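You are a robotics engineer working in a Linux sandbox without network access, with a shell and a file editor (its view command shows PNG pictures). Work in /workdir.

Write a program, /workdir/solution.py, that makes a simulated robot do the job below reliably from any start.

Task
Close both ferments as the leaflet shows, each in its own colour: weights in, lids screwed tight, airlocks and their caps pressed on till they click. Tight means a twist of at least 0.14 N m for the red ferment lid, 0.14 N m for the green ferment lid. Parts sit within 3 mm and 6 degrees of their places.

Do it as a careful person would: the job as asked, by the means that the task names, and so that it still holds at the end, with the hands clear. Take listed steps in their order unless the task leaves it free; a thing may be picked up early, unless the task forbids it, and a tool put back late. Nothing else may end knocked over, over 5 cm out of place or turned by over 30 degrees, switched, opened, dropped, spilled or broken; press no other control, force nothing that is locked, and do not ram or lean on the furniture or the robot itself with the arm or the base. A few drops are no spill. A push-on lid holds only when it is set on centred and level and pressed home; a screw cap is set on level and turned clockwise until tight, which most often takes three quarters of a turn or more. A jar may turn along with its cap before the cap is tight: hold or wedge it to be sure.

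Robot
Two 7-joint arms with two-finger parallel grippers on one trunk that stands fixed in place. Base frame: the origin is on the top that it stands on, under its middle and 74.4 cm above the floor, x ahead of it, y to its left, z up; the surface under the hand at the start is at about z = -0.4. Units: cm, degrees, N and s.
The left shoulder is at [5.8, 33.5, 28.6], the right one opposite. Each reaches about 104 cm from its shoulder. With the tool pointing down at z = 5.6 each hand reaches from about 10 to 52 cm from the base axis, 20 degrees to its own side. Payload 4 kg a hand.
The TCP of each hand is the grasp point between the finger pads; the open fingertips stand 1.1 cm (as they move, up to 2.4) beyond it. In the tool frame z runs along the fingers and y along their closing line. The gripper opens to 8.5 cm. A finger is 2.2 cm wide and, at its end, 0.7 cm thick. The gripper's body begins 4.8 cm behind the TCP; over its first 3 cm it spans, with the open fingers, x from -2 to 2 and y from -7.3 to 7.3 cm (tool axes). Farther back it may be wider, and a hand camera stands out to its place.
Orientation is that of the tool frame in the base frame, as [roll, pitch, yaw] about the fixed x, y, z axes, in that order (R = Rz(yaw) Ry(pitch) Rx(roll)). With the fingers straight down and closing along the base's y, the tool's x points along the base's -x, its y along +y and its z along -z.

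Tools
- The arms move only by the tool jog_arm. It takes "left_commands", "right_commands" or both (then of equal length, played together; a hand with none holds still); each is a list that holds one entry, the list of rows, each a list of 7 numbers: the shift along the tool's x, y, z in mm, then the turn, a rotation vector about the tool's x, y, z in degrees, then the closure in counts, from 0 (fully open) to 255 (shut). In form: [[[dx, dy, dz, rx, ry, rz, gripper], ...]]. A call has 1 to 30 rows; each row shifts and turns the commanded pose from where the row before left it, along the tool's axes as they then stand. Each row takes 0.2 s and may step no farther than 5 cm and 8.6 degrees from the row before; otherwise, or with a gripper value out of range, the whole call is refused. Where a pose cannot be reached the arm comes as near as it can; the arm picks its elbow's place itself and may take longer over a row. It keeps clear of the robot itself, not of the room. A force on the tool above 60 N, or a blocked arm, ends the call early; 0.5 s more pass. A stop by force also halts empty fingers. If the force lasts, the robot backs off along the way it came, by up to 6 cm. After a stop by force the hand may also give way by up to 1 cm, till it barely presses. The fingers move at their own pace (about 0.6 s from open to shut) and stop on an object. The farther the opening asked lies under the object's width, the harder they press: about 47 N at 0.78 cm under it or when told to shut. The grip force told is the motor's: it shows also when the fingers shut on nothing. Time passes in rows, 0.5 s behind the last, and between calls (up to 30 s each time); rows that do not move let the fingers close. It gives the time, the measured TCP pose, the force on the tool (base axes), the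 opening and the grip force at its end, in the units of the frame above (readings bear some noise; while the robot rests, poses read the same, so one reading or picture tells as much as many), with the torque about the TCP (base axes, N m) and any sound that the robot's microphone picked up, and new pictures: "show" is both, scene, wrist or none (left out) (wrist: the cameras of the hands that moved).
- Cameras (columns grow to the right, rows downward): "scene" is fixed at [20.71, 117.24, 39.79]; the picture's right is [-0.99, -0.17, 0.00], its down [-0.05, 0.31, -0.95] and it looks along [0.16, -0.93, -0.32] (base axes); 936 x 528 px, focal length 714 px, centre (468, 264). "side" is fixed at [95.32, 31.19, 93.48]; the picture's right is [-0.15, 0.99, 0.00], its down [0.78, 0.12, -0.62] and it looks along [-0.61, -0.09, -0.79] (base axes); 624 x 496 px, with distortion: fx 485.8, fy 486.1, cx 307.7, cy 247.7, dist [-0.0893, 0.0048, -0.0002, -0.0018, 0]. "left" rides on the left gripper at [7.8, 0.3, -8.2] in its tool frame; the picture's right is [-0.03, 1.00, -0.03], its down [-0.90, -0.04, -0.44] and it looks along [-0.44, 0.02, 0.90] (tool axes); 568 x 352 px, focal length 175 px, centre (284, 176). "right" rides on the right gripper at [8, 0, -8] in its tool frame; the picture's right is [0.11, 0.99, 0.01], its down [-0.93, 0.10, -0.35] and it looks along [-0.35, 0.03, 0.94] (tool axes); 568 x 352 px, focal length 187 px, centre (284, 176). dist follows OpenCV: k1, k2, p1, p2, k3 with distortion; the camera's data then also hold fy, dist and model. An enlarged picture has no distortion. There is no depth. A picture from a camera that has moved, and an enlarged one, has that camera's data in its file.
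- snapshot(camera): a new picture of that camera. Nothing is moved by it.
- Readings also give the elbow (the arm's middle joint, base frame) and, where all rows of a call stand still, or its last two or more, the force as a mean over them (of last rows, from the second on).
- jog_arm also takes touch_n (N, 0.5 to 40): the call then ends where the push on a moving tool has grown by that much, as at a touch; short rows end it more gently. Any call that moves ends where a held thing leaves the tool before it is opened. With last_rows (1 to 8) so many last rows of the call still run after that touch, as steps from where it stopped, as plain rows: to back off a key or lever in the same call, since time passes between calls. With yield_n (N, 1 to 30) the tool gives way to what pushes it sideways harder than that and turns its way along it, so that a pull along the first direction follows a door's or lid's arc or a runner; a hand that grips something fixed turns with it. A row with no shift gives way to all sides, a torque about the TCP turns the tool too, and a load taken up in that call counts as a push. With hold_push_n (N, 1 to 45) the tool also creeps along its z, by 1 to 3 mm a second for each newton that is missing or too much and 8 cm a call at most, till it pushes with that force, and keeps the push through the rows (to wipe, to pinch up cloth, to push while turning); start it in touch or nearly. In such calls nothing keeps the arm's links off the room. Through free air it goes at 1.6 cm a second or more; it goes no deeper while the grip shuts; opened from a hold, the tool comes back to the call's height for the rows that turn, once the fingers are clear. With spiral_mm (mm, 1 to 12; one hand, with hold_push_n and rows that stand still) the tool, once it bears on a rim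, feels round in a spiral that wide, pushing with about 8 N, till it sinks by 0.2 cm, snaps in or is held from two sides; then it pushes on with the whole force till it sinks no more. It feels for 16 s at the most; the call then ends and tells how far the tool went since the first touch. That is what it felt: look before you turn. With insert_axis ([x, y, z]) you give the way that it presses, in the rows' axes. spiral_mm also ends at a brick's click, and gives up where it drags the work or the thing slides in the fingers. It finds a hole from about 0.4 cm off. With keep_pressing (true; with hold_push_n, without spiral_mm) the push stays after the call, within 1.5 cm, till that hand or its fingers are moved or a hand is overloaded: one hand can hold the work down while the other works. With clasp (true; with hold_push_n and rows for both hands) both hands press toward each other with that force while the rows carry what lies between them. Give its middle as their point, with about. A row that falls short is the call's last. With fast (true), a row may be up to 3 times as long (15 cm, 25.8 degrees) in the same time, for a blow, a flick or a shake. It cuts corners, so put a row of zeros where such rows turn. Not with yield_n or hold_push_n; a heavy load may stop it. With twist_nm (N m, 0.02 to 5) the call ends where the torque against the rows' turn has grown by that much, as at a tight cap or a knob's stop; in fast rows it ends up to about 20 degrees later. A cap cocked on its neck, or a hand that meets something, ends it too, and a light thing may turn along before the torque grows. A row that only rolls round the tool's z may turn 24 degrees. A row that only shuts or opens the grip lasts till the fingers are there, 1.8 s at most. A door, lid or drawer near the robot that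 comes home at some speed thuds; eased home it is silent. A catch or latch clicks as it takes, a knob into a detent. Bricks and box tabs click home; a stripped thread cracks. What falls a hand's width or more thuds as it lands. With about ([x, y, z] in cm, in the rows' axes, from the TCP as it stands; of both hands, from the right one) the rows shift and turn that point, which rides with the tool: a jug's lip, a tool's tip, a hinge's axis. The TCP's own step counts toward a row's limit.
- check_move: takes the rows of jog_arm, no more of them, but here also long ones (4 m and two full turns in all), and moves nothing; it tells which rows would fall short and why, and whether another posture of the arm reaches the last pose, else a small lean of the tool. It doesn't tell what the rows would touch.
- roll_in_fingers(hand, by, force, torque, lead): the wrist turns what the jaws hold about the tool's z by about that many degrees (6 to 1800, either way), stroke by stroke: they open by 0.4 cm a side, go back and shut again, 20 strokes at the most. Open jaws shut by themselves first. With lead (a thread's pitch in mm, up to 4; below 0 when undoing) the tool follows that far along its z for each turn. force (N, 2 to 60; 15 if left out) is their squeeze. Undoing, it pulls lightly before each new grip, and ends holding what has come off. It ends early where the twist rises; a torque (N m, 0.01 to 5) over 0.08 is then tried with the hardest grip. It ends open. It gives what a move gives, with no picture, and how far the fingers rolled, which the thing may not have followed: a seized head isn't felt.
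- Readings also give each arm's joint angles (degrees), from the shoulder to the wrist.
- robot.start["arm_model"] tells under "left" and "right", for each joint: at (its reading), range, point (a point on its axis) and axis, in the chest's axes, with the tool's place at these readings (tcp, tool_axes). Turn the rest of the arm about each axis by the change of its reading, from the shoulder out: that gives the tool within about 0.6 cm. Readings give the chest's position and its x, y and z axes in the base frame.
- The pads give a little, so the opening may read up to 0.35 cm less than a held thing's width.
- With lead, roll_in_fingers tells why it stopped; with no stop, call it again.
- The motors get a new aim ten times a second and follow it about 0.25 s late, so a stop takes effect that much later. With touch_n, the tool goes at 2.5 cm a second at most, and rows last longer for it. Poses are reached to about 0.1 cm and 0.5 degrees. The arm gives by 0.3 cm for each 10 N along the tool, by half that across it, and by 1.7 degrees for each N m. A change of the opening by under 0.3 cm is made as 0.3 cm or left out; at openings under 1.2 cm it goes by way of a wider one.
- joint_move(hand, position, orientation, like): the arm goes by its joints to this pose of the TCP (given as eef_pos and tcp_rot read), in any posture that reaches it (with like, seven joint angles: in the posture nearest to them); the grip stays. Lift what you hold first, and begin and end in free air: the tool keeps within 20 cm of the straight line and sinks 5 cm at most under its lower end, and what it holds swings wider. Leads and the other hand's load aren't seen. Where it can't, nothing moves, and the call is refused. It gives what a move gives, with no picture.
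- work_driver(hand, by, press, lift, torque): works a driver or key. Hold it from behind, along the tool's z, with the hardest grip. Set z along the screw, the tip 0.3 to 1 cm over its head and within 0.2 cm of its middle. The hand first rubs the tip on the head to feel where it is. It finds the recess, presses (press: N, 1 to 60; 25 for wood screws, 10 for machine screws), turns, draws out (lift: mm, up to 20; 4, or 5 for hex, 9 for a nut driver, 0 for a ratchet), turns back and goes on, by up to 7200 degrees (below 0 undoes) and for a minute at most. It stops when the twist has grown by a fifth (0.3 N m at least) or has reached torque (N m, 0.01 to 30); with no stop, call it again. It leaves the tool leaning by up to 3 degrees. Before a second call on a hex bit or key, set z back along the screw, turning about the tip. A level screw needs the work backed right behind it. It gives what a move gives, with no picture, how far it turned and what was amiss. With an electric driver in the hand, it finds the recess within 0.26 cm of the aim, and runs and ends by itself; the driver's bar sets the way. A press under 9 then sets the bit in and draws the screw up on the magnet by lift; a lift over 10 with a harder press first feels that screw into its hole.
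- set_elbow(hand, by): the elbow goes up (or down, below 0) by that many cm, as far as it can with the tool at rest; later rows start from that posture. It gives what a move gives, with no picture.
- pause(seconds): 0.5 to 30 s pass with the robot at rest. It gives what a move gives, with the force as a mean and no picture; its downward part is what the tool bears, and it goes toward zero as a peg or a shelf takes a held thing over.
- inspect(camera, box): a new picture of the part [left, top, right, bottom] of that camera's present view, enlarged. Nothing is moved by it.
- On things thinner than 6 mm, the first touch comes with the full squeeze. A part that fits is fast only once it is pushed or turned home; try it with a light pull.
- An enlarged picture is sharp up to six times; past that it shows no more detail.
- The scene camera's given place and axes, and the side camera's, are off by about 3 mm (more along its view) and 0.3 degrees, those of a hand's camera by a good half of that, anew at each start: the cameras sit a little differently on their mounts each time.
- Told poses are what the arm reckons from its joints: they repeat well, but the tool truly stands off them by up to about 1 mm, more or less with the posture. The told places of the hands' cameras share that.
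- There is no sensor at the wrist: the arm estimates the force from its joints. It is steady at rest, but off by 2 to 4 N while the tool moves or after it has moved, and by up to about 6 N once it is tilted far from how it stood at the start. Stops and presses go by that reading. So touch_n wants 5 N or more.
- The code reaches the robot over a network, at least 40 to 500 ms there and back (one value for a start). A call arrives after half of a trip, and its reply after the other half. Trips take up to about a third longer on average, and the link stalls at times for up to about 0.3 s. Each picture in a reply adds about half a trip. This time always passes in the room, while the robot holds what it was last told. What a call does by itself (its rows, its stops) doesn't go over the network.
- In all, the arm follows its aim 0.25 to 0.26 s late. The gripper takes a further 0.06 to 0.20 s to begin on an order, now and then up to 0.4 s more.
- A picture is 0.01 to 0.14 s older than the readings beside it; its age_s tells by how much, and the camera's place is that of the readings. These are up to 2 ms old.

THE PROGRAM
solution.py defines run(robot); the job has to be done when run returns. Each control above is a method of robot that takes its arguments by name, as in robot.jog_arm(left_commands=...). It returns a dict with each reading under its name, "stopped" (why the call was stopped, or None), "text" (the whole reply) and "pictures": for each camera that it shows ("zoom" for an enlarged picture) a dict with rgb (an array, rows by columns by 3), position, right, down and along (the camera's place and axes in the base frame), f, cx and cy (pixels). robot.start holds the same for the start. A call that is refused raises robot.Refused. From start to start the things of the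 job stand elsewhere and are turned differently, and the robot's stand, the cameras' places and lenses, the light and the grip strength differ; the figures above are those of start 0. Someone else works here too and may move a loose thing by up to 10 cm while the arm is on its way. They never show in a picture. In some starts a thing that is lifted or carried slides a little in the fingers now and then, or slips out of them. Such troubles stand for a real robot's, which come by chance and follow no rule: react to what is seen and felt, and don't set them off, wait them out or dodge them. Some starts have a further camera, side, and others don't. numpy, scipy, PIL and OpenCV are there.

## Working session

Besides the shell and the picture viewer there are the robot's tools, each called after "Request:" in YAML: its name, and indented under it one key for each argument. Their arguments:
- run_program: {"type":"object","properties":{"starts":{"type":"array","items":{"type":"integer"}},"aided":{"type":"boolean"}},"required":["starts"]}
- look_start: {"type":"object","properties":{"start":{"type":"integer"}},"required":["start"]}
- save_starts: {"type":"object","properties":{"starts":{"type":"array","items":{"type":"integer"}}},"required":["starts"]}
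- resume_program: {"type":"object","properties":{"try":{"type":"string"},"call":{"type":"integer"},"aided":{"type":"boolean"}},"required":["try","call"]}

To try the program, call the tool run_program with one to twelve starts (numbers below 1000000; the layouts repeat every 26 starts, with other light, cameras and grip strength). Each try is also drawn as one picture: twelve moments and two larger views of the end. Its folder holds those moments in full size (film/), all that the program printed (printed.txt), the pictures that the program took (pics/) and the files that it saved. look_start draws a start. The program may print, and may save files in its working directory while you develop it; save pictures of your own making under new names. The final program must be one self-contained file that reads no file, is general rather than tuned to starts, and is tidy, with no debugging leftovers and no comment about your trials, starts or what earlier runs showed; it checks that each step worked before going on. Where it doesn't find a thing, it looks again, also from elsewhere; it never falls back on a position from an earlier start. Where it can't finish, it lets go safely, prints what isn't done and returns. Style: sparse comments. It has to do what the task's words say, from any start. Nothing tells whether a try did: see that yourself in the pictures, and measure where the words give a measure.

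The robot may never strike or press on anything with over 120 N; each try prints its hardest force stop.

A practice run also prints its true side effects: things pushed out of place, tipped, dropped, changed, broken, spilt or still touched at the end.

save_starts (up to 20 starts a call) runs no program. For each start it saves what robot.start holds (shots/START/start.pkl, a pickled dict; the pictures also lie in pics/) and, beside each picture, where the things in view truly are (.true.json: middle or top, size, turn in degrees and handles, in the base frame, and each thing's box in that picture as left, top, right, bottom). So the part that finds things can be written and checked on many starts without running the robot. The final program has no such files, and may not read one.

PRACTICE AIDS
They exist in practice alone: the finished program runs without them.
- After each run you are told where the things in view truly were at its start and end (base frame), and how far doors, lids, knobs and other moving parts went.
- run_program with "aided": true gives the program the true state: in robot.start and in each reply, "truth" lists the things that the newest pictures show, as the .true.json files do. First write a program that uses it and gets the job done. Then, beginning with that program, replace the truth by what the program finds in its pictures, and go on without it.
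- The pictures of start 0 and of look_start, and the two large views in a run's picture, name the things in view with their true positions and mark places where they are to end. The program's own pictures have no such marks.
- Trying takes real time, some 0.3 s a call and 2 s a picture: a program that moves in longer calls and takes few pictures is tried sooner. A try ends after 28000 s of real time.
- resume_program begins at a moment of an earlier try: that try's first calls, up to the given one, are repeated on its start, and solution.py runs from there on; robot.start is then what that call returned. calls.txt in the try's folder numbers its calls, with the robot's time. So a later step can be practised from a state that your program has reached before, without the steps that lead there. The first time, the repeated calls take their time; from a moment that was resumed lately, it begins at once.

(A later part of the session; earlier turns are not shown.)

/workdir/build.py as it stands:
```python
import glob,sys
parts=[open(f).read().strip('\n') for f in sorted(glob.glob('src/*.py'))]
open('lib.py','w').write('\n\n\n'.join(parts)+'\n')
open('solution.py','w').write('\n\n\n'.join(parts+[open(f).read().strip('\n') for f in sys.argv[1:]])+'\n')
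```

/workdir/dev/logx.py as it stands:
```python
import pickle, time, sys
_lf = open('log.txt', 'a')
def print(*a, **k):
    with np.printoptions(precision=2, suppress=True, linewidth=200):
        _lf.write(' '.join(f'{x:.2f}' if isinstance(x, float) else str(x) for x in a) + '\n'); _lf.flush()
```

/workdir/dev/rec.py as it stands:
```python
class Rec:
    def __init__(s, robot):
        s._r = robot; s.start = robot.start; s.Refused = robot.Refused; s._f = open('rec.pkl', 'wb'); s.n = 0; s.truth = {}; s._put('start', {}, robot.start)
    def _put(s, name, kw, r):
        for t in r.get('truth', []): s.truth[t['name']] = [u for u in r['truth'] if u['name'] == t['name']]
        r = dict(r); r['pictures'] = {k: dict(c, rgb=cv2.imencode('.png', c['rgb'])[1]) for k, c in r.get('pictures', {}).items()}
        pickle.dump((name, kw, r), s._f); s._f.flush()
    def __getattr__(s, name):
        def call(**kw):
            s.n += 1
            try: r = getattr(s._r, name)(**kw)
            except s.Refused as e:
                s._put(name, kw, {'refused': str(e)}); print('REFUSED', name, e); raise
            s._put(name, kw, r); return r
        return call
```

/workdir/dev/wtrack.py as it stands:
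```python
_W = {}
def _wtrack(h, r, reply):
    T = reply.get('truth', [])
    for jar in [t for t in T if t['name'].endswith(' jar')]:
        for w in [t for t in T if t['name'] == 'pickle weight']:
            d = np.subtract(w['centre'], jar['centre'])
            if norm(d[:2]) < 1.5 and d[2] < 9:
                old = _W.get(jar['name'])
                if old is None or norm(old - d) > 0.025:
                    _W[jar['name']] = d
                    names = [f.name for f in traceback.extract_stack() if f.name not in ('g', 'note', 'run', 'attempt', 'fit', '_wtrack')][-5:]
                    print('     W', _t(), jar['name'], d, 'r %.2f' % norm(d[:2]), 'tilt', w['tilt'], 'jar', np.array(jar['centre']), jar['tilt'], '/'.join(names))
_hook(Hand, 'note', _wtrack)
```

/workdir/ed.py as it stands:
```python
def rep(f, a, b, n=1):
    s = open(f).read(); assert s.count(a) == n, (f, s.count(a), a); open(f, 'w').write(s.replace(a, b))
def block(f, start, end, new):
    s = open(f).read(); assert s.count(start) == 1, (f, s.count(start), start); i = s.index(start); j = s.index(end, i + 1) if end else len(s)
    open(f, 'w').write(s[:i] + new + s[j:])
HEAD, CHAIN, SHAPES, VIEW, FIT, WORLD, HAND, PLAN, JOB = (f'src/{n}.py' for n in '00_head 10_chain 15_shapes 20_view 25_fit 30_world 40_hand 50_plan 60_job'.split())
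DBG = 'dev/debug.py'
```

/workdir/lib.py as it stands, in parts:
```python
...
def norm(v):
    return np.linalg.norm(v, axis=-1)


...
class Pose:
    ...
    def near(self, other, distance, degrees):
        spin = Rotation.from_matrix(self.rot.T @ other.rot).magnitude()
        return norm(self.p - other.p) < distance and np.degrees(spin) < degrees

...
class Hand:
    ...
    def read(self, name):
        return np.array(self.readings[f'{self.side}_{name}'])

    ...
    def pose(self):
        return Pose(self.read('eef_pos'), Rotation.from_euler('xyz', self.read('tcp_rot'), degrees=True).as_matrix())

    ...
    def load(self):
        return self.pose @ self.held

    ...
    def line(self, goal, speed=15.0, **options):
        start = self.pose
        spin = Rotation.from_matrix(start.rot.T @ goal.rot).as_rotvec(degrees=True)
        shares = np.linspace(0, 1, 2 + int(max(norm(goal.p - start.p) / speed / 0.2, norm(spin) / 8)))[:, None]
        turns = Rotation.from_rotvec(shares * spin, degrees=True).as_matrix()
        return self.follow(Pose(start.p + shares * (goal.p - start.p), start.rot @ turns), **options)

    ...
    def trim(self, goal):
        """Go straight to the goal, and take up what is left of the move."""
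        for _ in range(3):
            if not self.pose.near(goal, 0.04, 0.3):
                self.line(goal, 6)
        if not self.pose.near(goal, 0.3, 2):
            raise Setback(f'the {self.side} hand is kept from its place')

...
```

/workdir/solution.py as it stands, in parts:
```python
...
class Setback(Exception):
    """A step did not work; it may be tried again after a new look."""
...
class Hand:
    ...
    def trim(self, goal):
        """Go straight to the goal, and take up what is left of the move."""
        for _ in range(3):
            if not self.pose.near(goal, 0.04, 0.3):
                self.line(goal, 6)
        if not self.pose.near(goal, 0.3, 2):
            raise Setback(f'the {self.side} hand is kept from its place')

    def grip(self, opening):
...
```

```bash
cd /workdir && cat > tmp/t.py <<'EOF'
import pickle, sys, glob, re, numpy as np
np.set_printoptions(precision=2, suppress=True, linewidth=200)
def recs(fn):
    f=open(fn,'rb')
    while True:
        try: yield pickle.load(f)
        except Exception: return
out=[]
for fn in sorted(glob.glob('runs/0[23456]*/rec.pkl')):
  if fn<'runs/022': continue
  log=open(fn.replace('rec.pkl','log.txt'),errors='ignore').read().split('\n')
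  cur=None; seated={}; tight={}; lid={}
  for l in log:
    m=re.match(r'\[(\d+) .*== (\w+) ferment.s (\w+)',l)
    if m:
        cur=(m[2],m[3])
        if m[3]=='lid': lid.setdefault(m[2],int(m[1]))
    m=re.match(r' +seated \[(\d+) .*True m [\d.]+ \[(.*)\]',l)
    if m and cur and cur[1]=='weight': seated[cur[0]]=(int(m[1]),np.array(m[2].split(),float)[:2])
    m=re.match(r' +tight \[(\d+)',l)
    if m and cur: tight[cur[0]]=int(m[1])
  if not seated: continue
  S={'red':[],'green':[]}
  for n,(name,kw,r) in enumerate(recs(fn)):
    T=r.get('truth',[])
    for jar in [t for t in T if t['name'] in('chilli jar','gherkin jar')]:
        for w in [t for t in T if t['name']=='pickle weight']:
            d=np.subtract(w['centre'],jar['centre'])
            if np.hypot(*d[:2])<1.5 and d[2]<3.7: S['red' if jar['name'][0]=='c' else 'green'].append((n,*d[:2],*jar['centre'][:2]))
  for c in seated:
    if not S[c] or c not in tight: continue
    s=np.array(S[c]); n0,v=seated[c]
    def mean(a,b):
        u=np.unique(s[(s[:,0]>=a)&(s[:,0]<=b)][:,1:].round(2),axis=0); return u[:,:2].mean(0) if len(u) else np.full(2,np.nan)
    a,b,e=mean(n0-6,n0+20),mean(tight[c]-25,tight[c]-2),mean(tight[c],1e9)
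    print(fn[5:-8],c,'seen',v,'true',a,'%.2f'%np.hypot(*a),'wound',b,'%.2f'%np.hypot(*b),'end',e,'%.2f'%np.hypot(*e)); out.append(np.r_[v,a,b,e])
o=np.array(out); o=o[~np.isnan(o).any(1)]
print(len(o),'rms',np.sqrt((o**2).mean(0)),'seen-true',np.sqrt(((o[:,:2]-o[:,2:4])**2).mean(0)), 'mean', o.mean(0))
EOF
python3 tmp/t.py
```

```text
022_start11 red seen [-0.03  0.08] true [0.05 0.  ] 0.05 wound [0.   0.02] 0.02 end [0.   0.07] 0.07
022_start12 red seen [-0.02 -0.02] true [ 0.05 -0.1 ] 0.11 wound [ 0.   -0.03] 0.03 end [-0.03 -0.03] 0.04
022_start12 green seen [-0.01 -0.08] true [0.1 0. ] 0.10 wound [-0.07 -0.01] 0.07 end [-0.1   0.05] 0.11
022_start13 red seen [0.15 0.15] true [0.05 0.1 ] 0.11 wound [0.   0.12] 0.12 end [-0.03  0.17] 0.18
022_start13 green seen [ 0.02 -0.19] true [-0.15 -0.1 ] 0.18 wound [-0.12 -0.02] 0.12 end [-0.15  0.05] 0.16
022_start14 red seen [-0.    0.13] true [0.   0.05] 0.05 wound [0.   0.15] 0.15 end [0.07 0.2 ] 0.21
022_start14 green seen [-0.02  0.02] true [-0.1  0. ] 0.10 wound [-0.02  0.02] 0.03 end [-0.05  0.05] 0.07
022_start15 red seen [ 0.05 -0.01] true [0.   0.05] 0.05 wound [0.02 0.06] 0.06 end [0. 0.] 0.00
022_start15 green seen [-0.02  0.01] true [-0.1  0. ] 0.10 wound [-0.12 -0.13] 0.18 end [-0.18 -0.15] 0.23
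022_start6 red seen [0.04 0.05] true [0.05 0.  ] 0.05 wound [0.   0.06] 0.06 end [0.07 0.07] 0.09
022_start6 green seen [0.09 0.06] true [0.1 0. ] 0.10 wound [0.1  0.08] 0.12 end [0.1  0.05] 0.11
022_start9 red seen [ 0.06 -0.11] true [ 0.  -0.1] 0.10 wound [-0.06  0.  ] 0.06 end [0.03 0.04] 0.05
022_start9 green seen [-0.14 -0.15] true [-0.05 -0.1 ] 0.11 wound [-0.06 -0.1 ] 0.12 end [-0.05 -0.12] 0.13
023_start0 red seen [-0.12  0.02] true [-0.1  0. ] 0.10 wound [-0.03  0.03] 0.04 end [0.   0.08] 0.08
023_start0 green seen [ 0.04 -0.09] true [ 0.1  -0.05] 0.11 wound [ 0.08 -0.03] 0.08 end [ 0.03 -0.08] 0.08
023_start10 red seen [0.24 0.07] true [0.1 0.1] 0.14 wound [0.02 0.06] 0.06 end [0.05 0.05] 0.07
023_start10 green seen [ 0.14 -0.  ] true [0.1  0.05] 0.11 wound [ 0.13 -0.03] 0.13 end [ 0.12 -0.02] 0.12
023_start11 red seen [0.13 0.06] true [0.1  0.05] 0.11 wound [0.13 0.02] 0.13 end [0.17 0.  ] 0.17
023_start11 green seen [ 0.06 -0.02] true [ 0.1  -0.05] 0.11 wound [ 0.02 -0.06] 0.06 end [-0.04 -0.12] 0.13
023_start18 red seen [0.13 0.05] true [0.05 0.  ] 0.05 wound [ 0.14 -0.02] 0.14 end [0.1  0.05] 0.11
023_start18 green seen [-0.    0.03] true [0. 0.] 0.00 wound [ 0.   -0.08] 0.08 end [-0.02 -0.06] 0.06
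023_start19 red seen [-0.04  0.1 ] true [0. 0.] 0.00 wound [0.04 0.08] 0.09 end [0.02 0.02] 0.03
023_start19 green seen [-0.11 -0.02] true [-0.15  0.  ] 0.15 wound [-0.13  0.03] 0.14 end [-0.12  0.1 ] 0.16
023_start3 red seen [-0.08  0.14] true [0.  0.2] 0.20 wound [0.06 0.18] 0.19 end [0.13 0.2 ] 0.24
023_start3 green seen [-0.3   0.05] true [-0.1  0. ] 0.10 wound [-0.26  0.  ] 0.26 end [-0.1  0.1] 0.14
023_start53 red seen [0.08 0.06] true [0.2 0.1] 0.22 wound [0.18 0.02] 0.18 end [ 0.14 -0.02] 0.14
023_start53 green seen [-0.06  0.03] true [0.   0.05] 0.05 wound [-0.1   0.05] 0.11 end [-0.03  0.13] 0.14
023_start60 red seen [-0.12 -0.03] true [0. 0.] 0.00 wound [-0.05  0.08] 0.09 end [0.  0.1] 0.10
023_start60 green seen [0.11 0.05] true [0.05 0.  ] 0.05 wound [ 0.06 -0.04] 0.07 end [0.   0.03] 0.03
026_start22 red seen [0.1 0. ] true [0.1 0. ] 0.10 wound [0.13 0.05] 0.14 end [0.1  0.03] 0.11
026_start22 green seen [-0.11  0.15] true [-0.1  0.1] 0.14 wound [-0.13 -0.06] 0.14 end [-0.15  0.05] 0.16
026_start23 green seen [ 0.08 -0.08] true [0.1 0. ] 0.10 wound [ 0.1  -0.02] 0.10 end [ 0.07 -0.03] 0.07
026_start24 red seen [ 0.05 -0.04] true [0.05 0.1 ] 0.11 wound [0.03 0.05] 0.06 end [0.08 0.03] 0.08
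026_start24 green seen [-0.1   0.09] true [0. 0.] 0.00 wound [-0.03  0.03] 0.04 end [-0.03  0.03] 0.05
030_start22 red seen [ 0.04 -0.06] true [0. 0.] 0.00 wound [-0.03 -0.03] 0.04 end [-0.05  0.  ] 0.05
030_start22 green seen [-0.07  0.05] true [0.05 0.05] 0.07 wound [0.1  0.05] 0.11 end [0.07 0.07] 0.09
030_start23 red seen [-0.08  0.06] true [ 0.  -0.1] 0.10 wound [ 0.   -0.26] 0.26 end [-0.05 -0.2 ] 0.21
030_start23 green seen [-0.1  0. ] true [-0.1  0. ] 0.10 wound [-0.05  0.07] 0.08 end [0.02 0.04] 0.04
030_start24 red seen [-0.01 -0.03] true [0. 0.] 0.00 wound [ 0.   -0.03] 0.03 end [-0.03 -0.03] 0.04
030_start24 green seen [-0.01 -0.02] true [ 0.  -0.1] 0.10 wound [-0.02 -0.06] 0.06 end [-0.04 -0.08] 0.09
030_start48 red seen [-0.01  0.14] true [-0.1  0. ] 0.10 wound [-0.08  0.1 ] 0.12 end [-0.03  0.16] 0.16
030_start48 green seen [ 0.04 -0.1 ] true [ 0.1 -0.1] 0.14 wound [-0.08 -0.16] 0.18 end [-0.13 -0.03] 0.14
030_start49 red seen [-0.03  0.1 ] true [0. 0.] 0.00 wound [0.17 0.01] 0.17 end [0.15 0.  ] 0.15
030_start49 green seen [-0.12  0.09] true [-0.05 -0.05] 0.07 wound [-0.08 -0.02] 0.08 end [-0.1  -0.03] 0.10
030_start50 red seen [-0.02 -0.03] true [-0.1 -0.1] 0.14 wound [-0.13 -0.05] 0.14 end [-0.12 -0.03] 0.13
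030_start50 green seen [-0.08  0.18] true [-0.1   0.05] 0.11 wound [-0.06  0.1 ] 0.12 end [-0.04  0.14] 0.15
040_start203 red seen [-0.09 -0.1 ] true [-0.05 -0.05] 0.07 wound [-0.05  0.05] 0.07 end [-0.08  0.05] 0.09
040_start203 green seen [-0.01 -0.03] true [0.   0.05] 0.05 wound [-0.15  0.2 ] 0.25 end [-0.12  0.25] 0.28
040_start205 green seen [-0.15  0.11] true [-0.15  0.1 ] 0.18 wound [-0.21  0.16] 0.27 end [-0.1   0.17] 0.19
048_start256 red seen [-0.07 -0.04] true [ 0.   -0.05] 0.05 wound [-0.07 -0.02] 0.07 end [-0.08  0.03] 0.08
048_start256 green seen [-0.01 -0.22] true [ 0.05 -0.2 ] 0.21 wound [-0.03  0.08] 0.09 end [-0.03 -0.03] 0.04
048_start257 red seen [-0.14 -0.06] true [0. 0.] 0.00 wound [ 0.  -0.1] 0.10 end [-0.03 -0.05] 0.06
048_start257 green seen [0.05 0.04] true [0.05 0.05] 0.07 wound [0.1 0. ] 0.10 end [ 0.1  -0.05] 0.11
058_start205 red seen [-0.1   0.06] true [0. 0.] 0.00 wound [-0.08 -0.02] 0.08 end [-0.05  0.05] 0.07
058_start205 green seen [-0.02 -0.08] true [0. 0.] 0.00 wound [0.1  0.02] 0.10 end [0.1 0. ] 0.10
058_start303 red seen [0.07 0.02] true [0.1 0. ] 0.10 wound [0.08 0.  ] 0.08 end [0.12 0.03] 0.13
058_start303 green seen [-0.18  0.  ] true [0. 0.] 0.00 wound [-0.08  0.03] 0.08 end [-0.08  0.02] 0.08
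058_start308 red seen [ 0.  -0.2] true [ 0.  -0.1] 0.10 wound [-0.03 -0.08] 0.08 end [-0.05 -0.07] 0.08
058_start308 green seen [-0.13 -0.12] true [ 0.   -0.15] 0.15 wound [-0.08 -0.15] 0.17 end [ 0.05 -0.05] 0.07
058_start60 red seen [0.16 0.17] true [0.1 0. ] 0.10 wound [0.16 0.  ] 0.16 end [ 0.1  -0.05] 0.11
058_start60 green seen [-0.02  0.14] true [-0.05  0.05] 0.07 wound [-0.08  0.05] 0.10 end [-0.04  0.08] 0.09
064_start326 red seen [-0.17 -0.01] true [0. 0.] 0.00 wound [-0.05  0.  ] 0.05 end [-0.15 -0.03] 0.15
064_start326 green seen [ 0.03 -0.09] true [ 0.   -0.05] 0.05 wound [-0.06 -0.02] 0.06 end [-0.1  -0.08] 0.12
064_start327 red seen [-0.01 -0.12] true [ 0.  -0.1] 0.10 wound [-0.05 -0.05] 0.07 end [-0.03 -0.07] 0.07
064_start327 green seen [-0.05 -0.01] true [ 0.   -0.05] 0.05 wound [-0.03 -0.03] 0.05 end [ 0.   -0.05] 0.05
064_start328 red seen [-0.12 -0.08] true [-0.1  -0.15] 0.18 wound [-0.1  -0.14] 0.17 end [-0.15 -0.05] 0.16
064_start328 green seen [ 0.02 -0.11] true [ 0.  -0.1] 0.10 wound [-0.05 -0.02] 0.05 end [-0.06 -0.04] 0.07
67 rms [0.1  0.09 0.07 0.07 0.09 0.08 0.09 0.09] seen-true [0.08 0.07] mean [-0.02  0.    0.   -0.01 -0.01  0.   -0.01  0.02]
```

```bash
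cd /workdir && cat runs/063_start334/printed.txt | head -20; ls runs/063_start334 runs/063_start334/pics | head -30; sed -n 110,230p runs/063_start334/calls.txt | cut -c1-150
```

```text
Setback: the green ferment's jar does not go in.
Setback: the green ferment's airlock slipped out.
Setback: the red ferment's bell slipped out.
Both ferments are closed.
runs/063_start334:
calls.txt
film
film.png
pics
printed.txt
solution.py

runs/063_start334/pics:
000_left.json
000_left.png
000_right.json
000_right.png
000_scene.json
000_scene.png
000_side.json
000_side.png
012_zoom.json
012_zoom.png
013_zoom.json
013_zoom.png
014_zoom.json
014_zoom.png
015_zoom.json
015_zoom.png
016_zoom.json
016_zoom.png
017_zoom.json
017_zoom.png
019_left.json
110 149.1 s jog_arm
111 150.1 s jog_arm
112 151.7 s jog_arm
113 151.8 s inspect
114 153.1 s jog_arm
115 153.2 s inspect
116 159.2 s jog_arm
117 162.2 s joint_move
118 162.3 s inspect
119 163.9 s jog_arm
120 164.0 s inspect
121 166.1 s jog_arm
122 166.2 s inspect
123 170.8 s jog_arm
124 170.9 s inspect
125 173.9 s jog_arm
126 175.5 s jog_arm
127 176.3 s jog_arm
128 177.1 s jog_arm
129 177.2 s inspect
130 180.8 s jog_arm
131 182.0 s jog_arm
132 183.6 s jog_arm
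133 186.8 s jog_arm
134 186.9 s inspect
135 188.7 s jog_arm
136 188.8 s inspect
137 190.4 s jog_arm
138 190.5 s inspect
139 192.2 s jog_arm
140 193.0 s jog_arm
141 193.8 s jog_arm
142 196.2 s jog_arm
143 197.3 s jog_arm
144 198.7 s jog_arm
145 200.5 s jog_arm
146 200.7 s inspect
147 202.3 s jog_arm
148 202.4 s inspect
149 204.0 s jog_arm
150 204.1 s inspect
151 205.8 s jog_arm
152 208.1 s jog_arm
153 209.2 s jog_arm
154 210.6 s jog_arm
155 212.3 s jog_arm
156 212.4 s inspect
157 214.0 s jog_arm
158 214.1 s inspect
159 215.7 s jog_arm
160 215.8 s inspect
161 217.5 s jog_arm
162 218.5 s jog_arm
163 219.3 s jog_arm
164 221.6 s jog_arm
165 222.7 s jog_arm
166 224.1 s jog_arm
167 224.2 s inspect
168 235.5 s jog_arm
169 237.9 s jog_arm
170 239.6 s jog_arm
171 240.8 s jog_arm
172 241.9 s jog_arm
173 244.3 s jog_arm
174 245.1 s jog_arm
175 246.5 s jog_arm
176 247.4 s jog_arm
177 249.9 s jog_arm
178 250.0 s inspect
179 252.2 s jog_arm
180 252.3 s inspect
181 254.7 s jog_arm
182 254.8 s inspect
183 261.9 s jog_arm
184 261.9 s inspect
185 264.5 s jog_arm
186 264.6 s inspect
187 266.7 s jog_arm
188 266.8 s inspect
189 269.8 s jog_arm
190 270.6 s jog_arm
191 271.4 s jog_arm
192 272.2 s jog_arm
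193 272.4 s inspect
194 276.1 s jog_arm
195 277.3 s jog_arm
196 279.0 s jog_arm
197 282.0 s jog_arm
198 284.3 s joint_move
199 284.4 s inspect
200 286.2 s jog_arm
201 286.3 s inspect
202 287.8 s jog_arm
203 287.9 s inspect
204 289.6 s jog_arm
205 290.5 s jog_arm
206 291.3 s jog_arm
207 294.6 s jog_arm
208 295.8 s jog_arm
209 296.8 s jog_arm
210 299.3 s jog_arm
211 300.3 s jog_arm
212 304.4 s jog_arm
213 306.8 s jog_arm
214 306.9 s inspect
215 309.1 s jog_arm
216 312.7 s joint_move
217 312.8 s inspect
218 315.9 s jog_arm
219 315.9 s inspect
220 317.3 s jog_arm
221 317.4 s inspect
222 319.1 s jog_arm
223 321.0 s jog_arm
224 321.9 s jog_arm
225 322.7 s jog_arm
226 322.8 s inspect
227 324.6 s jog_arm
228 325.9 s jog_arm
229 327.4 s jog_arm
230 330.4 s jog_arm
```

```bash
cd /workdir && cat > tmp/e.py <<'EOF'
from ed import *
rep(HAND, '''        """Go straight to the goal, and take up what is left of the move."""
        for _ in range(3):
            if not self.pose.near(goal, 0.04, 0.3):
                self.line(goal, 6)
''', '''        """Go straight to the goal, and take up what is left of the move, above all sideways."""
        for leeway in np.linspace(0.03, 0.08, 6):
            if norm((self.pose.p - goal.p)[:2]) > leeway or not self.pose.near(goal, 2.5 * leeway, 9 * leeway):
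                self.line(goal, 6)
''')
EOF
./e; python3 build.py dev/logx.py dev/rec.py dev/debug.py dev/wtrack.py; cat src/25_fit.py | sed -n 1,300p
```

```text
unused: [] long: [] lines 2002
# ---------------------------------------------------------------- fitting outlines

FREE = (0.5, 0.5, 0.5, 10, 10, 10)
LEVEL = (1, 1, 1, 0.01, 0.01, 5)
SIDEWAYS = (1, 1, 0.02, 0.01, 0.01, 5)
GRIPPED = (0.04, 0.02, 0.04, 0.3, 0.7, 0.3)
SLID = (0.08, 0.02, 0.12, 0.3, 1.5, 0.3)
RESTING = (0.1, 0.1, 0.02, 0.1, 0.1, 0.1)
FIXED = (0.02, 0.02, 0.02, 0.1, 0.1, 0.1)


@dataclass
class Fit:
    pose: Pose
    match: float

    def __lt__(self, other):
        return self.match < other.match


def doubled(normals):
    return np.stack([normals[..., 0] ** 2 - normals[..., 1] ** 2, 2 * normals[..., 0] * normals[..., 1]], -1)


def nearest_edges(view, pixels, normals, spread):
    """For each outline pixel, how far along its normal an edge lies, and how sure that is."""
    step = max(0.6, spread / 5)
    offsets = step * np.arange(-int(3 * spread / step) - 1, int(3 * spread / step) + 2)
    line = pixels[:, None] + offsets[:, None] * normals[:, None]
    aside = normals[:, None, ::-1] * [1, -1]
    tensor = sum(sample(view.tensor, line + k * aside) for k in (-1.5, 0, 1.5)) / 3
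    across = dot(tensor[..., :2], doubled(normals)[:, None])
    strength = np.sqrt(np.maximum(2.5 * across - 1.5 * tensor[..., 2], 0))
    before, here, after = strength[:, :-2], strength[:, 1:-1], strength[:, 2:]
    peak = (here > before) & (here >= after)
    offsets = offsets[1:-1] + peak * 0.5 * step * (before - after) / np.minimum(before - 2 * here + after, -1e-6)
    near = peak * np.exp(-0.5 * (offsets / spread) ** 2)
    sure = (near * here ** 2 / (here ** 2 + 1.5 * view.grain + 4)).max(1)
    share = (near * here) ** 2
    return (share * offsets).sum(1) / (share.sum(1) + 1e-9), sure


def refine(shape, pose, views, loose=FREE, pivot=None, start=0.25):
    """Move the pose till its outline lies on the edges in all views.

    loose tells how far it is expected to shift along and turn about the pivot's axes.
    Each picture may slide a little as well, since no camera's aim is known exactly.
    """
    pivot = pivot or pose
    stiffness = np.concatenate([1 / np.square(loose)] + [[(400 / view.f) ** 2] * 2 for view in views])
    state, moved = np.zeros(len(stiffness)), pose
    for spread in [*np.geomspace(start, 0.04, 9), 0.04, 0.04]:
        normal, gradient, found, length = np.diag(stiffness), -stiffness * state, 0, 0
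        for i, view in enumerate(views):
            points, pixels, normals, lengths = view.trace(shape, moved)
            lengths = lengths * view.shows(points)
            if lengths.sum() < 1:
                continue
            points, pixels, normals, lengths = (item[lengths > 0] for item in (points, pixels, normals, lengths))
            scale, slide = np.median(view.scale(points)), slice(6 + 2 * i, 8 + 2 * i)
            offsets, sure = nearest_edges(view, pixels + state[slide], normals, max(spread * scale, 1.0))
            pull = dot(view.project(points + 0.01 * np.eye(3)[:, None]) - pixels, normals).T * 100
            rows = np.zeros((len(points), len(state)))
            rows[:, :3] = pull @ pivot.rot
            rows[:, 3:6] = np.radians(np.cross(points - pivot.p, pull) @ pivot.rot)
            rows[:, slide] = normals
            weighted = rows.T * lengths * sure / (0.5 + (0.03 * scale) ** 2)
            normal, gradient = normal + weighted @ rows, gradient + weighted @ offsets
            found, length = found + lengths @ sure, length + lengths.sum()
        state = state + np.linalg.solve(normal, gradient)
        change = Pose(state[:3], Rotation.from_rotvec(state[3:6], degrees=True).as_matrix())
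        moved = pivot @ change @ pivot.inverse() @ pose
    return Fit(moved, found / (length + 1))


def rank(shape, poses, shifts, views, spread, colour=None):
    """Score every pose at every shift by edge directions and colour, shaped (poses, shifts)."""
    count = len(poses.p)
    found, length, tinted, seen = np.zeros((4, count, len(shifts)))
    batches = np.array_split(np.arange(count), 1 + count * (len(shifts) + 10) // 5000)
    for view in views:
        middle = shape.outline(poses[::1 + count // 50], view.eye)[0].mean((0, 1))
        slides = np.float32(view.project(middle + shifts) - view.project(middle))[:, None]
        for batch in batches:
            _, pixels, normals, lengths = view.trace(shape, poses[batch])
            edges = view.edges(np.float32(pixels)[:, None] + slides, spread * view.scale(middle))
            wanted = np.float32(np.dstack([doubled(normals) * lengths[..., None], 0 * lengths]))
            found[batch] += (edges.reshape(*edges.shape[:2], -1) @ wanted.reshape(len(batch), -1, 1))[..., 0]
            length[batch] += (edges[..., 2] @ np.float32(lengths)[..., None])[..., 0]
            if colour:
                inside = np.float32(view.project(poses[batch].place(shape.inside)))[:, None] + slides
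                clear = sample(view.clear, inside)
                tinted[batch] += (sample(view.tint(colour), inside) * clear).sum(-1)
                seen[batch] += clear.sum(-1)
    return found / (0.5 * length + 0.5 * length.max() + 1) + 0.5 * tinted / (seen + 1)


def peaks(score, size, count):
    """Indices of the highest local maxima."""
    tops = np.argwhere((score == ndimage.maximum_filter(score, size)) & (score > 0))
    return [tuple(top) for top in tops[np.argsort(-score[tuple(tops.T)])[:count]]]


def distinct_best(scores, axes, count, degrees):
    """Indices of the best scores whose axes lie at least so far apart."""
    for _ in range(count):
        i = scores.argmax()
        yield i
        scores = scores - 10 * (angle(axes, axes[i]) < degrees)


def blobs(shape, colour, views, area, floor, doubt):
    """Places within the area (x and y ranges) where all views show a patch of this colour."""
    radius = min(shape.core[0], 2.4)
    heights = np.arange(min(shape.radius, shape.height / 2), min(shape.core[2], 6) + THICK + 0.6)
    axes = [np.arange(*area[0], 0.4), np.arange(*area[1], 0.4), floor + heights]
    cells = grid(*axes).reshape(*map(len, axes), 3)
    total, seen = 0, 0
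    for view in views:
        pixels = view.project(cells)
        clear = sample(view.clear, pixels)
        total, seen = total + clear * np.log(sample(view.tint(colour), pixels) + 0.15), seen + clear
    agreed = (np.exp(total / np.maximum(seen, 1)) - 0.15) * (seen >= min(2, len(views)))
    patch = ndimage.gaussian_filter(agreed, (1.3 * radius, 1.3 * radius, 0))
    around = [np.roll(patch, at, (0, 1)) for at in np.rint(circle(shape.radius + 2.2)[:, :2] / 0.4).astype(int)]
    score = patch - np.quantile(around, 0.7, axis=0)
    tops = {top: score[top] * (1 - 2 * doubt(cells[top])) for top in peaks(score, (9, 9, 15), 40)}
    return [cells[top] for top in sorted(tops, key=tops.get)[-(9 if colour == 'pale' else 5):] if tops[top] > 0.05]


def track(shape, pose, views, distance=0.6, degrees=8.0, starts=1):
    """The best fit within this distance and lean of the pose."""
    middle = Pose(pose.at(shape.height / 2), pose.rot)
    leans = np.linspace(-degrees, degrees, 1 + 2 * int(np.ceil(degrees * max(shape.height, 4) / 48)))
    turns = Rotation.from_rotvec(grid(leans, leans, [0]), degrees=True).as_matrix()
    poses = middle @ Pose(np.zeros((len(turns), 3)), turns) @ middle.inverse() @ pose
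    steps = np.linspace(-distance, distance, 7)
    shifts = grid(steps, steps, steps[1:-1])
    score = rank(shape, poses, shifts, views, distance / 6)
    fits = [refine(shape, poses[i].shifted(shifts[score[i].argmax()]), views, FREE, middle, distance / 4)
            for i in distinct_best(score.max(1), poses.axis, starts, 0.5 * degrees)]
    return max(fits)


def polish(shape, pose, views):
    """The best fit near a rough one, whose lean may be far off if the part is flat."""
    return track(shape, pose, views, 0.7, 33 if shape.height < 3 else 10, starts=6)


def realign(shape, pose, views, loose):
    """The best fit of something that stands as before, but may have been nudged."""
    rough = track(shape, pose, views, 0.6, 0).pose.at(shape.height / 2) - pose.at(shape.height / 2)
    fits = [refine(shape, pose.shifted(shift), views, loose, start=0.12)
            for shift in (0, rough * loose[:3], *circle(0.3, 0, 4))]
    return max(fits, key=lambda fit: fit.match - 0.1 * norm(fit.pose.p - pose.p))


def fit_held(shape, tool, held, view):
    """The best fit of a part in the fingers, which leave it free only to slide and to pitch."""
    slides = grid(np.linspace(-0.9, 0.9, 19), np.linspace(-21, 21, 15), np.linspace(-1.6, 2.72, 28))
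    doubts = np.abs(slides) @ [0.1, 0.004, 0.03]
    poses = tool @ Pose(slides * [1, 0, 1], turn(Y, slides[:, 1])) @ held
    score = rank(shape, poses, np.zeros((1, 3)), [view], 0.06)[:, 0] - doubts
    unmoved = refine(shape, tool @ held, [view], GRIPPED, tool, 0.12)
    results = [(unmoved.match + 0.03, unmoved)]
    straight = np.flatnonzero(norm(slides[:, :2]) < 0.01)
    for i in [*np.argsort(-score)[:6], *straight[np.argsort(-score[straight])[:2]]]:
        fit = refine(shape, poses[i], [view], SLID, tool, 0.08)
        results.append((fit.match - doubts[i], fit))
    return max(results, key=lambda result: result[0])[1]


AXES = np.vstack([direction(tilt, np.linspace(0, 360, 1 + int(29 * np.sin(np.radians(tilt))), endpoint=False))
                  for tilt in (0, 18, 34, 50, 63, 76, 90, 104, 118, 134, 156, 180)])


def nearest_views(views, point):
    return sorted((view for view in views if view.shows(point)), key=lambda view: norm(view.eye - point))[:4]


def search(shape, colour, views, area, floor, doubt):
    """Scored fits of a part that rests in any attitude on the floor, or a board higher, within the area."""
    axes, steps = np.tile(AXES, (2, 1)), np.linspace(-1, 1, 9) * (0.8 + 0.1 * shape.height)
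    shifts, guesses = grid(steps, steps, [0]), []
    for spot in blobs(shape, colour, views, area, floor, doubt):
        near = nearest_views(views, spot)
        feet = spot - np.mean(shape.core[1:]) * axes
        feet[:, 2] = floor + shape.underside(axes) + np.repeat([0, THICK], len(AXES))
        poses = Pose(feet, frame(axes, [0.3, 0.4, 0.5]))
        score = rank(shape, poses, shifts, near, 0.5 * steps[5], colour)
        best = score.max(1) + 0.04 * (axes[:, 2] > 0.99) - 0.05 * (axes[:, 2] < -0.4)
        guesses += [(best[i] - doubt(spot), poses[i].shifted(shifts[score[i].argmax()]), near)
                    for i in distinct_best(best, axes, 3, 20)]
    for _, pose, near in sorted(guesses, key=lambda guess: -guess[0])[:8]:
        fit = track(shape, pose, near)
        if shape.ends_alike and fit.pose.axis[2] < 0:
            fit.pose = flipped(shape, fit.pose)
        tint = tint_of(shape, fit.pose, colour, near)
        shown = sum(view.shows(fit.pose.place(shape.cloud)).mean() for view in near)
        if tint > 0.25:
            yield fit.match + 0.2 * min(tint, 0.8) - 0.4 * ramp(shown, 1.8, 0.8), fit


def tint_of(shape, pose, colour, views):
    points = pose.place(shape.inside)
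    values = [sample(view.tint(colour), view.project(points))[view.shows(points)] for view in views]
    return np.concatenate([[0], *values]).mean()


def flipped(shape, pose):
    return pose @ Pose(shape.flip * UP, DOWN)


def openness(shape, pose, views):
    """How much the foot end of a cup looks like its open one: dark within, and with the right edges."""
    darkness = []
    for view in views:
        grey = view.rgb.mean(2, np.float32)
        rim = np.max([sample(grey, view.project(pose.place(circle(r))))
                      for r in np.linspace(shape.bore, shape.radius - 0.04, 4)], axis=0)
        inside = sample(grey, view.project(pose.place(circle(0.75 * shape.bore))))
        darkness.append(np.median(np.log((rim + 10) / (inside + 10))))
    this_way, other_way = (refine(shape, way, views).match for way in (pose, flipped(shape, pose)))
    return np.mean(darkness) + 3 * (this_way - other_way)


def camera_correction(tool, views):
    """How a hand camera sits off its told place, judged by where it sees the open pads."""
    camera, steps = views[0].camera, np.linspace(-0.56, 0.56, 17)
    shifts = grid(steps, steps, steps) @ camera.rot.T
    best = shifts[rank(PADS, tool.shifted(shifts), np.zeros((1, 3)), views, 0.03).argmax()]
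    fit = refine(PADS, tool.shifted(best), views, (0.5, 0.5, 0.5, 0.01, 0.01, 0.3), camera, 0.05)
    return camera.inverse() @ tool @ fit.pose.inverse() @ camera, fit.match


def find_slabs(slab, views, area, heights, count):
    """Fits of a slab that lies flat within the area at one of these heights, the best first."""
    cell, half = 0.4, 40
    points, steps, _ = slab.outline(ORIGIN, np.array([1, 1, 1e3]))
    flat = steps / np.sqrt(norm(steps))[:, None]
    levels, yaws = np.unique(points[steps[:, 2] == 0, 2].round(1)), np.arange(0, 180, 4)
    xs, ys = np.arange(*area[0], cell), np.arange(*area[1], cell)
    score = np.zeros((len(heights), len(yaws), len(xs), len(ys)), np.float32)
    for (i, height), level in itertools.product(enumerate(heights), levels):
        cells = grid(xs, ys, [height + level]).reshape(len(xs), len(ys), 3)
        total, seen = 0, 0.7
        for view in views:
            pixels = view.project(cells)
            edges = view.edges(pixels, 0.2 * view.f / (view.eye[2] - height))
            ways = unit(view.project(cells + 0.1 * direction(90, [0, 45])[:, None, None]) - pixels)
            total, seen = total - dot(edges[..., :2], doubled(ways)), seen + edges[..., 2]
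        chosen = points[:, 2].round(1) == level
        for j, rot in enumerate(turn(UP, yaws)):
            kernel = np.zeros((2 * half + 1, 2 * half + 1, 2), np.float32)
            at = np.rint(points[chosen] @ rot.T / cell).astype(int) + half
            np.add.at(kernel, (at[:, 0], at[:, 1]), doubled(flat[chosen] @ rot.T))
            score[i, j] += sum(cv2.filter2D(np.float32(total[k] / seen), -1, kernel[..., k]) for k in (0, 1))
    fits = []
    for x, y in peaks(score.max((0, 1)), 11, count):
        yaw = yaws[score[..., x, y].max(0).argmax()]
        poses = [Pose(np.array([xs[x], ys[y], z]), turn(UP, yaw + more)) for z in heights for more in (0, 180)]
        fits.append(max(refine(slab, pose, views, LEVEL, start=0.4) for pose in poses))
    return sorted(fits, reverse=True)


def surface_points(views, table):
    """Points on textured surfaces, by stereo between pictures taken a few cm apart."""
    main = views[0]
    logs = [np.log(blur(view.rgb, 0.7) + 20) for view in views]
    texture, *others = (image - blur(image, 3) for image in logs)
    power = blur(dot(texture, texture), 1.8)
    pixels = grid(*map(np.arange, power.shape))[:, ::-1].reshape(*power.shape, 2)
    rays = np.dstack([(pixels - main.centre) / main.f, np.ones_like(power)]) @ main.axes
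    corners = ([120, 120, 240, 240], [200, 360, 360, 200])
    nearness, step = np.linspace(1 / 150, 1 / (main.eye[2] - table - 29), 110, retstep=True)
    score = np.zeros((len(nearness), *power.shape), np.float32)
    for layer, near in zip(score, nearness):
        level = main.eye - rays[corners] / rays[corners][:, 2:] / near
        for view, other in zip(views[1:], others):
            move = cv2.getPerspectiveTransform(np.float32(view.project(level)), np.float32(pixels[corners]))
            moved = cv2.warpPerspective(other, move, power.shape[::-1])
            layer += blur(dot(texture, moved), 1.8) / (power + blur(dot(moved, moved), 1.8) + 0.0006)
    best = np.array([rows.argmax(0) for rows in score.swapaxes(0, 1)]).clip(1, len(nearness) - 2)
    before, here, after = (np.take_along_axis(score, best[None] + i, 0)[0] for i in (-1, 0, 1))
    for i, layer in enumerate(score):
        layer[np.abs(best - i) < 5] = -1
    sure = np.int16(best * ((here > 0.75) & (here > score.max(0) + 0.12) & (rays[..., 2] < -0.2)) * main.clear)
    cv2.filterSpeckles(sure, 0, 25, 1)
    near = nearness[best] + 0.5 * step * (before - after) / np.minimum(before - 2 * here + after, -1e-6)
    chosen = (sure > 0) & (dot(texture, texture) > power)
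    return main.eye - rays[chosen] / rays[chosen][:, 2:] / near[chosen][:, None]
```

```bash
cd /workdir && cat > tmp/e.py <<'EOF'
from ed import *
rep(HAND, '''        for leeway in np.linspace(0.03, 0.08, 6):
''', '''        for count, leeway in enumerate(np.linspace(0.03, 0.08, 6)):
''')
rep(HAND, '''        if not self.pose.near(goal, 0.3, 2):
            raise Setback(f'the {self.side} hand is kept from its place')
''', '''            if count > 1 and not self.pose.near(goal, 0.3, 2):
                raise Setback(f'the {self.side} hand is kept from its place')
''')
EOF
./e; python3 build.py dev/logx.py dev/rec.py dev/debug.py dev/wtrack.py; grep -n -A9 'def trim' solution.py
```

```text
unused: [] long: [] lines 2002
1134:    def trim(self, goal):
1135-        """Go straight to the goal, and take up what is left of the move, above all sideways."""
1136-        for count, leeway in enumerate(np.linspace(0.03, 0.08, 6)):
1137-            if norm((self.pose.p - goal.p)[:2]) > leeway or not self.pose.near(goal, 2.5 * leeway, 9 * leeway):
1138-                self.line(goal, 6)
1139-            if count > 1 and not self.pose.near(goal, 0.3, 2):
1140-                raise Setback(f'the {self.side} hand is kept from its place')
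1141-
1142-    def grip(self, opening):
1143-        self.opening = min(opening, OPEN)
```

Request:
run_program:
  starts: [334,323,329]
  aided: true

```text
start 334: the program ran to its end; ended at 1056 s after 684 calls; force stops 0; side effects: none; picture: runs/065_start334/film.png
truly, at the start (base frame, cm): ferment stand middle [17.8, -11.1, 1.0], turned -107.0 degrees; chilli jar middle [35.7, 15.5, 6.3], turned 52.0 degrees; pickle weight middle [23.9, 19.0, 1.9], turned -173.0 degrees; airlock bell middle [33.9, 40.2, 2.4], turned 155.0 degrees; gherkin jar middle [24.5, -50.7, 6.3], turned -111.0 degrees; pickle weight middle [15.6, -48.6, 1.9], turned -105.0 degrees; airlock bell middle [28.9, -31.2, 2.4], turned 74.0 degrees; red ferment lid middle [31.3, 30.2, 1.5], turned -34.0 degrees; red airlock middle [41.5, 32.3, 2.1], turned -82.0 degrees; red airlock cap middle [30.0, 37.5, 1.2], turned -103.0 degrees; green ferment lid middle [17.9, -39.9, 1.5], turned -105.0 degrees; green airlock middle [26.8, -42.4, 4.8], turned -105.0 degrees; green airlock cap middle [20.1, -31.7, 1.2], turned -91.0 degrees; ferment leaflet middle [60.1, 21.1, 12.6], turned -97.0 degrees; butter muslin middle [56.2, -12.7, 2.5], its own corners [[43.2, -10.3, 3.2], [52.2, -20.3, -0.3], [57.2, -24.2, 1.3], [56.1, -12.1, 5.9]], 28% lying open; enamel tray middle [54.3, -16.0, 0.6], turned -90.0 degrees
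truly, at the end (base frame, cm): ferment stand middle [17.8, -11.1, 1.0], turned -107.0 degrees; chilli jar middle [19.9, -5.8, 6.6], turned 62.0 degrees; pickle weight middle [19.9, -5.8, 10.0], turned -179.0 degrees; airlock bell middle [19.8, -5.8, 16.9], turned 86.0 degrees; gherkin jar middle [16.6, -16.5, 6.6], turned -117.0 degrees; pickle weight middle [16.7, -16.4, 10.0], turned -22.0 degrees; airlock bell middle [16.7, -16.5, 16.9], turned 73.0 degrees; red ferment lid middle [19.9, -5.8, 12.0], turned 139.0 degrees; red airlock middle [19.9, -5.8, 16.1], turned 28.0 degrees; red airlock cap middle [19.9, -5.8, 20.1], turned -114.0 degrees; green ferment lid middle [16.6, -16.5, 12.0], turned 22.0 degrees; green airlock middle [16.6, -16.5, 16.1], turned -62.0 degrees; green airlock cap middle [16.6, -16.5, 20.1], turned -5.0 degrees; address label middle [8.4, -92.3, 6.8], turned -99.0 degrees; label feeder middle [11.0, -92.7, 3.1], turned -99.0 degrees

start 323: the program ran to its end; ended at 1051 s after 677 calls; force stops 0; side effects: none; picture: runs/065_start323/film.png
truly, at the start (base frame, cm): ferment stand middle [31.7, 21.1, 1.2], turned -68.0 degrees; chilli jar middle [52.4, 39.8, 4.9], turned -21.0 degrees; pickle weight middle [31.8, 39.7, 1.8], turned 132.0 degrees; airlock bell middle [39.4, 59.0, 2.6], turned -61.0 degrees; gherkin jar middle [31.9, -24.9, 6.5], turned -101.0 degrees; pickle weight middle [22.7, -24.4, 2.1], turned -95.0 degrees; airlock bell middle [32.1, -6.4, 2.6], turned 104.0 degrees; red ferment lid middle [35.1, 62.3, 1.7], turned 55.0 degrees; red airlock middle [20.9, 51.6, 1.1], turned -9.0 degrees; red airlock cap middle [47.4, 59.0, 1.4], turned 159.0 degrees; green ferment lid middle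 [23.5, -15.5, 1.7], turned -95.0 degrees; green airlock middle [42.3, -11.7, 1.1], turned -5.0 degrees; green airlock cap middle [36.6, -18.3, 1.4], turned -4.0 degrees; chilli board middle [38.7, 52.2, 0.7], turned -99.0 degrees; ferment leaflet middle [65.5, 48.7, 12.8], turned -94.0 degrees; gherkin board middle [27.9, -16.4, 0.7], turned -95.0 degrees
truly, at the end (base frame, cm): ferment stand middle [31.6, 21.1, 1.2], turned -68.0 degrees; chilli jar middle [29.8, 26.5, 6.8], turned 160.0 degrees; pickle weight middle [29.8, 26.5, 10.2], turned 24.0 degrees; airlock bell middle [29.8, 26.5, 17.2], turned -99.0 degrees; gherkin jar middle [34.1, 16.0, 6.8], turned -116.0 degrees; pickle weight middle [34.0, 16.1, 10.2], turned -107.0 degrees; airlock bell middle [34.1, 16.0, 17.2], turned 122.0 degrees; red ferment lid middle [29.8, 26.5, 12.3], turned -65.0 degrees; red airlock middle [29.8, 26.5, 16.3], turned -3.0 degrees; red airlock cap middle [29.8, 26.5, 20.3], turned 78.0 degrees; green ferment lid middle [34.1, 16.0, 12.3], turned 144.0 degrees; green airlock middle [34.1, 16.0, 16.3], turned 22.0 degrees; green airlock cap middle [34.1, 16.0, 20.3], turned 4.0 degrees; address label middle [16.2, -68.3, 7.0], turned -99.0 degrees; label feeder middle [18.8, -68.7, 3.3], turned -99.0 degrees; mint tea caddy middle [2.5, -71.7, 3.0], turned -109.0 degrees

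start 329: the program ran to its end; ended at 1054 s after 687 calls; force stops 0; side effects: none; picture: runs/065_start329/film.png
truly, at the start (base frame, cm): ferment stand middle [21.6, 1.8, 1.5], turned -63.0 degrees; chilli jar middle [43.1, 20.7, 2.8], turned 83.0 degrees; pickle weight middle [25.7, 23.9, 2.5], turned -115.0 degrees; airlock bell middle [27.4, 41.7, 3.0], turned 63.0 degrees; gherkin jar middle [24.6, -46.0, 6.8], turned -104.0 degrees; pickle weight middle [15.4, -45.1, 2.5], turned -98.0 degrees; airlock bell middle [29.1, -22.5, 0.9], turned 174.0 degrees; red ferment lid middle [27.3, 47.1, 1.8], turned -154.0 degrees; red airlock middle [20.9, 32.1, 2.7], turned -97.0 degrees; red airlock cap middle [39.9, 40.3, 1.4], turned 70.0 degrees; green ferment lid middle [16.6, -36.2, 2.1], turned -98.0 degrees; green airlock middle [24.2, -27.4, 2.7], turned -111.0 degrees; green airlock cap middle [16.6, -26.3, 1.7], turned -126.0 degrees; butter muslin middle [55.3, -1.4, 3.0], its own corners [[42.6, 2.4, 3.7], [50.3, -8.6, 0.3], [55.1, -13.0, 1.8], [55.2, -0.8, 6.4]], 28% lying open; ferment leaflet middle [59.4, 32.2, 13.1], turned -88.0 degrees; enamel tray middle [53.0, -4.5, 1.1], turned -96.0 degrees
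truly, at the end (base frame, cm): ferment stand middle [21.6, 1.8, 1.5], turned -63.0 degrees; chilli jar middle [19.4, 7.0, 7.1], turned -122.0 degrees; pickle weight middle [19.4, 6.8, 10.6], turned -114.0 degrees; airlock bell middle [19.4, 7.0, 17.5], turned 17.0 degrees; gherkin jar middle [24.3, -3.1, 7.1], turned 1.0 degrees; pickle weight middle [24.2, -3.2, 10.6], turned -37.0 degrees; airlock bell middle [24.2, -3.1, 17.5], turned 1.0 degrees; red ferment lid middle [19.4, 7.0, 12.6], turned -49.0 degrees; red airlock middle [19.4, 7.0, 16.6], turned 25.0 degrees; red airlock cap middle [19.4, 7.0, 20.6], turned -71.0 degrees; green ferment lid middle [24.3, -3.1, 12.6], turned 155.0 degrees; green airlock middle [24.3, -3.1, 16.6], turned 160.0 degrees; green airlock cap middle [24.3, -3.1, 20.6], turned -174.0 degrees; address label middle [10.1, -86.3, 7.4], turned -98.0 degrees; label feeder middle [12.7, -86.6, 3.6], turned -98.0 degrees; fruit leather box middle [-1.4, -78.6, 2.1], turned -94.0 degrees
```

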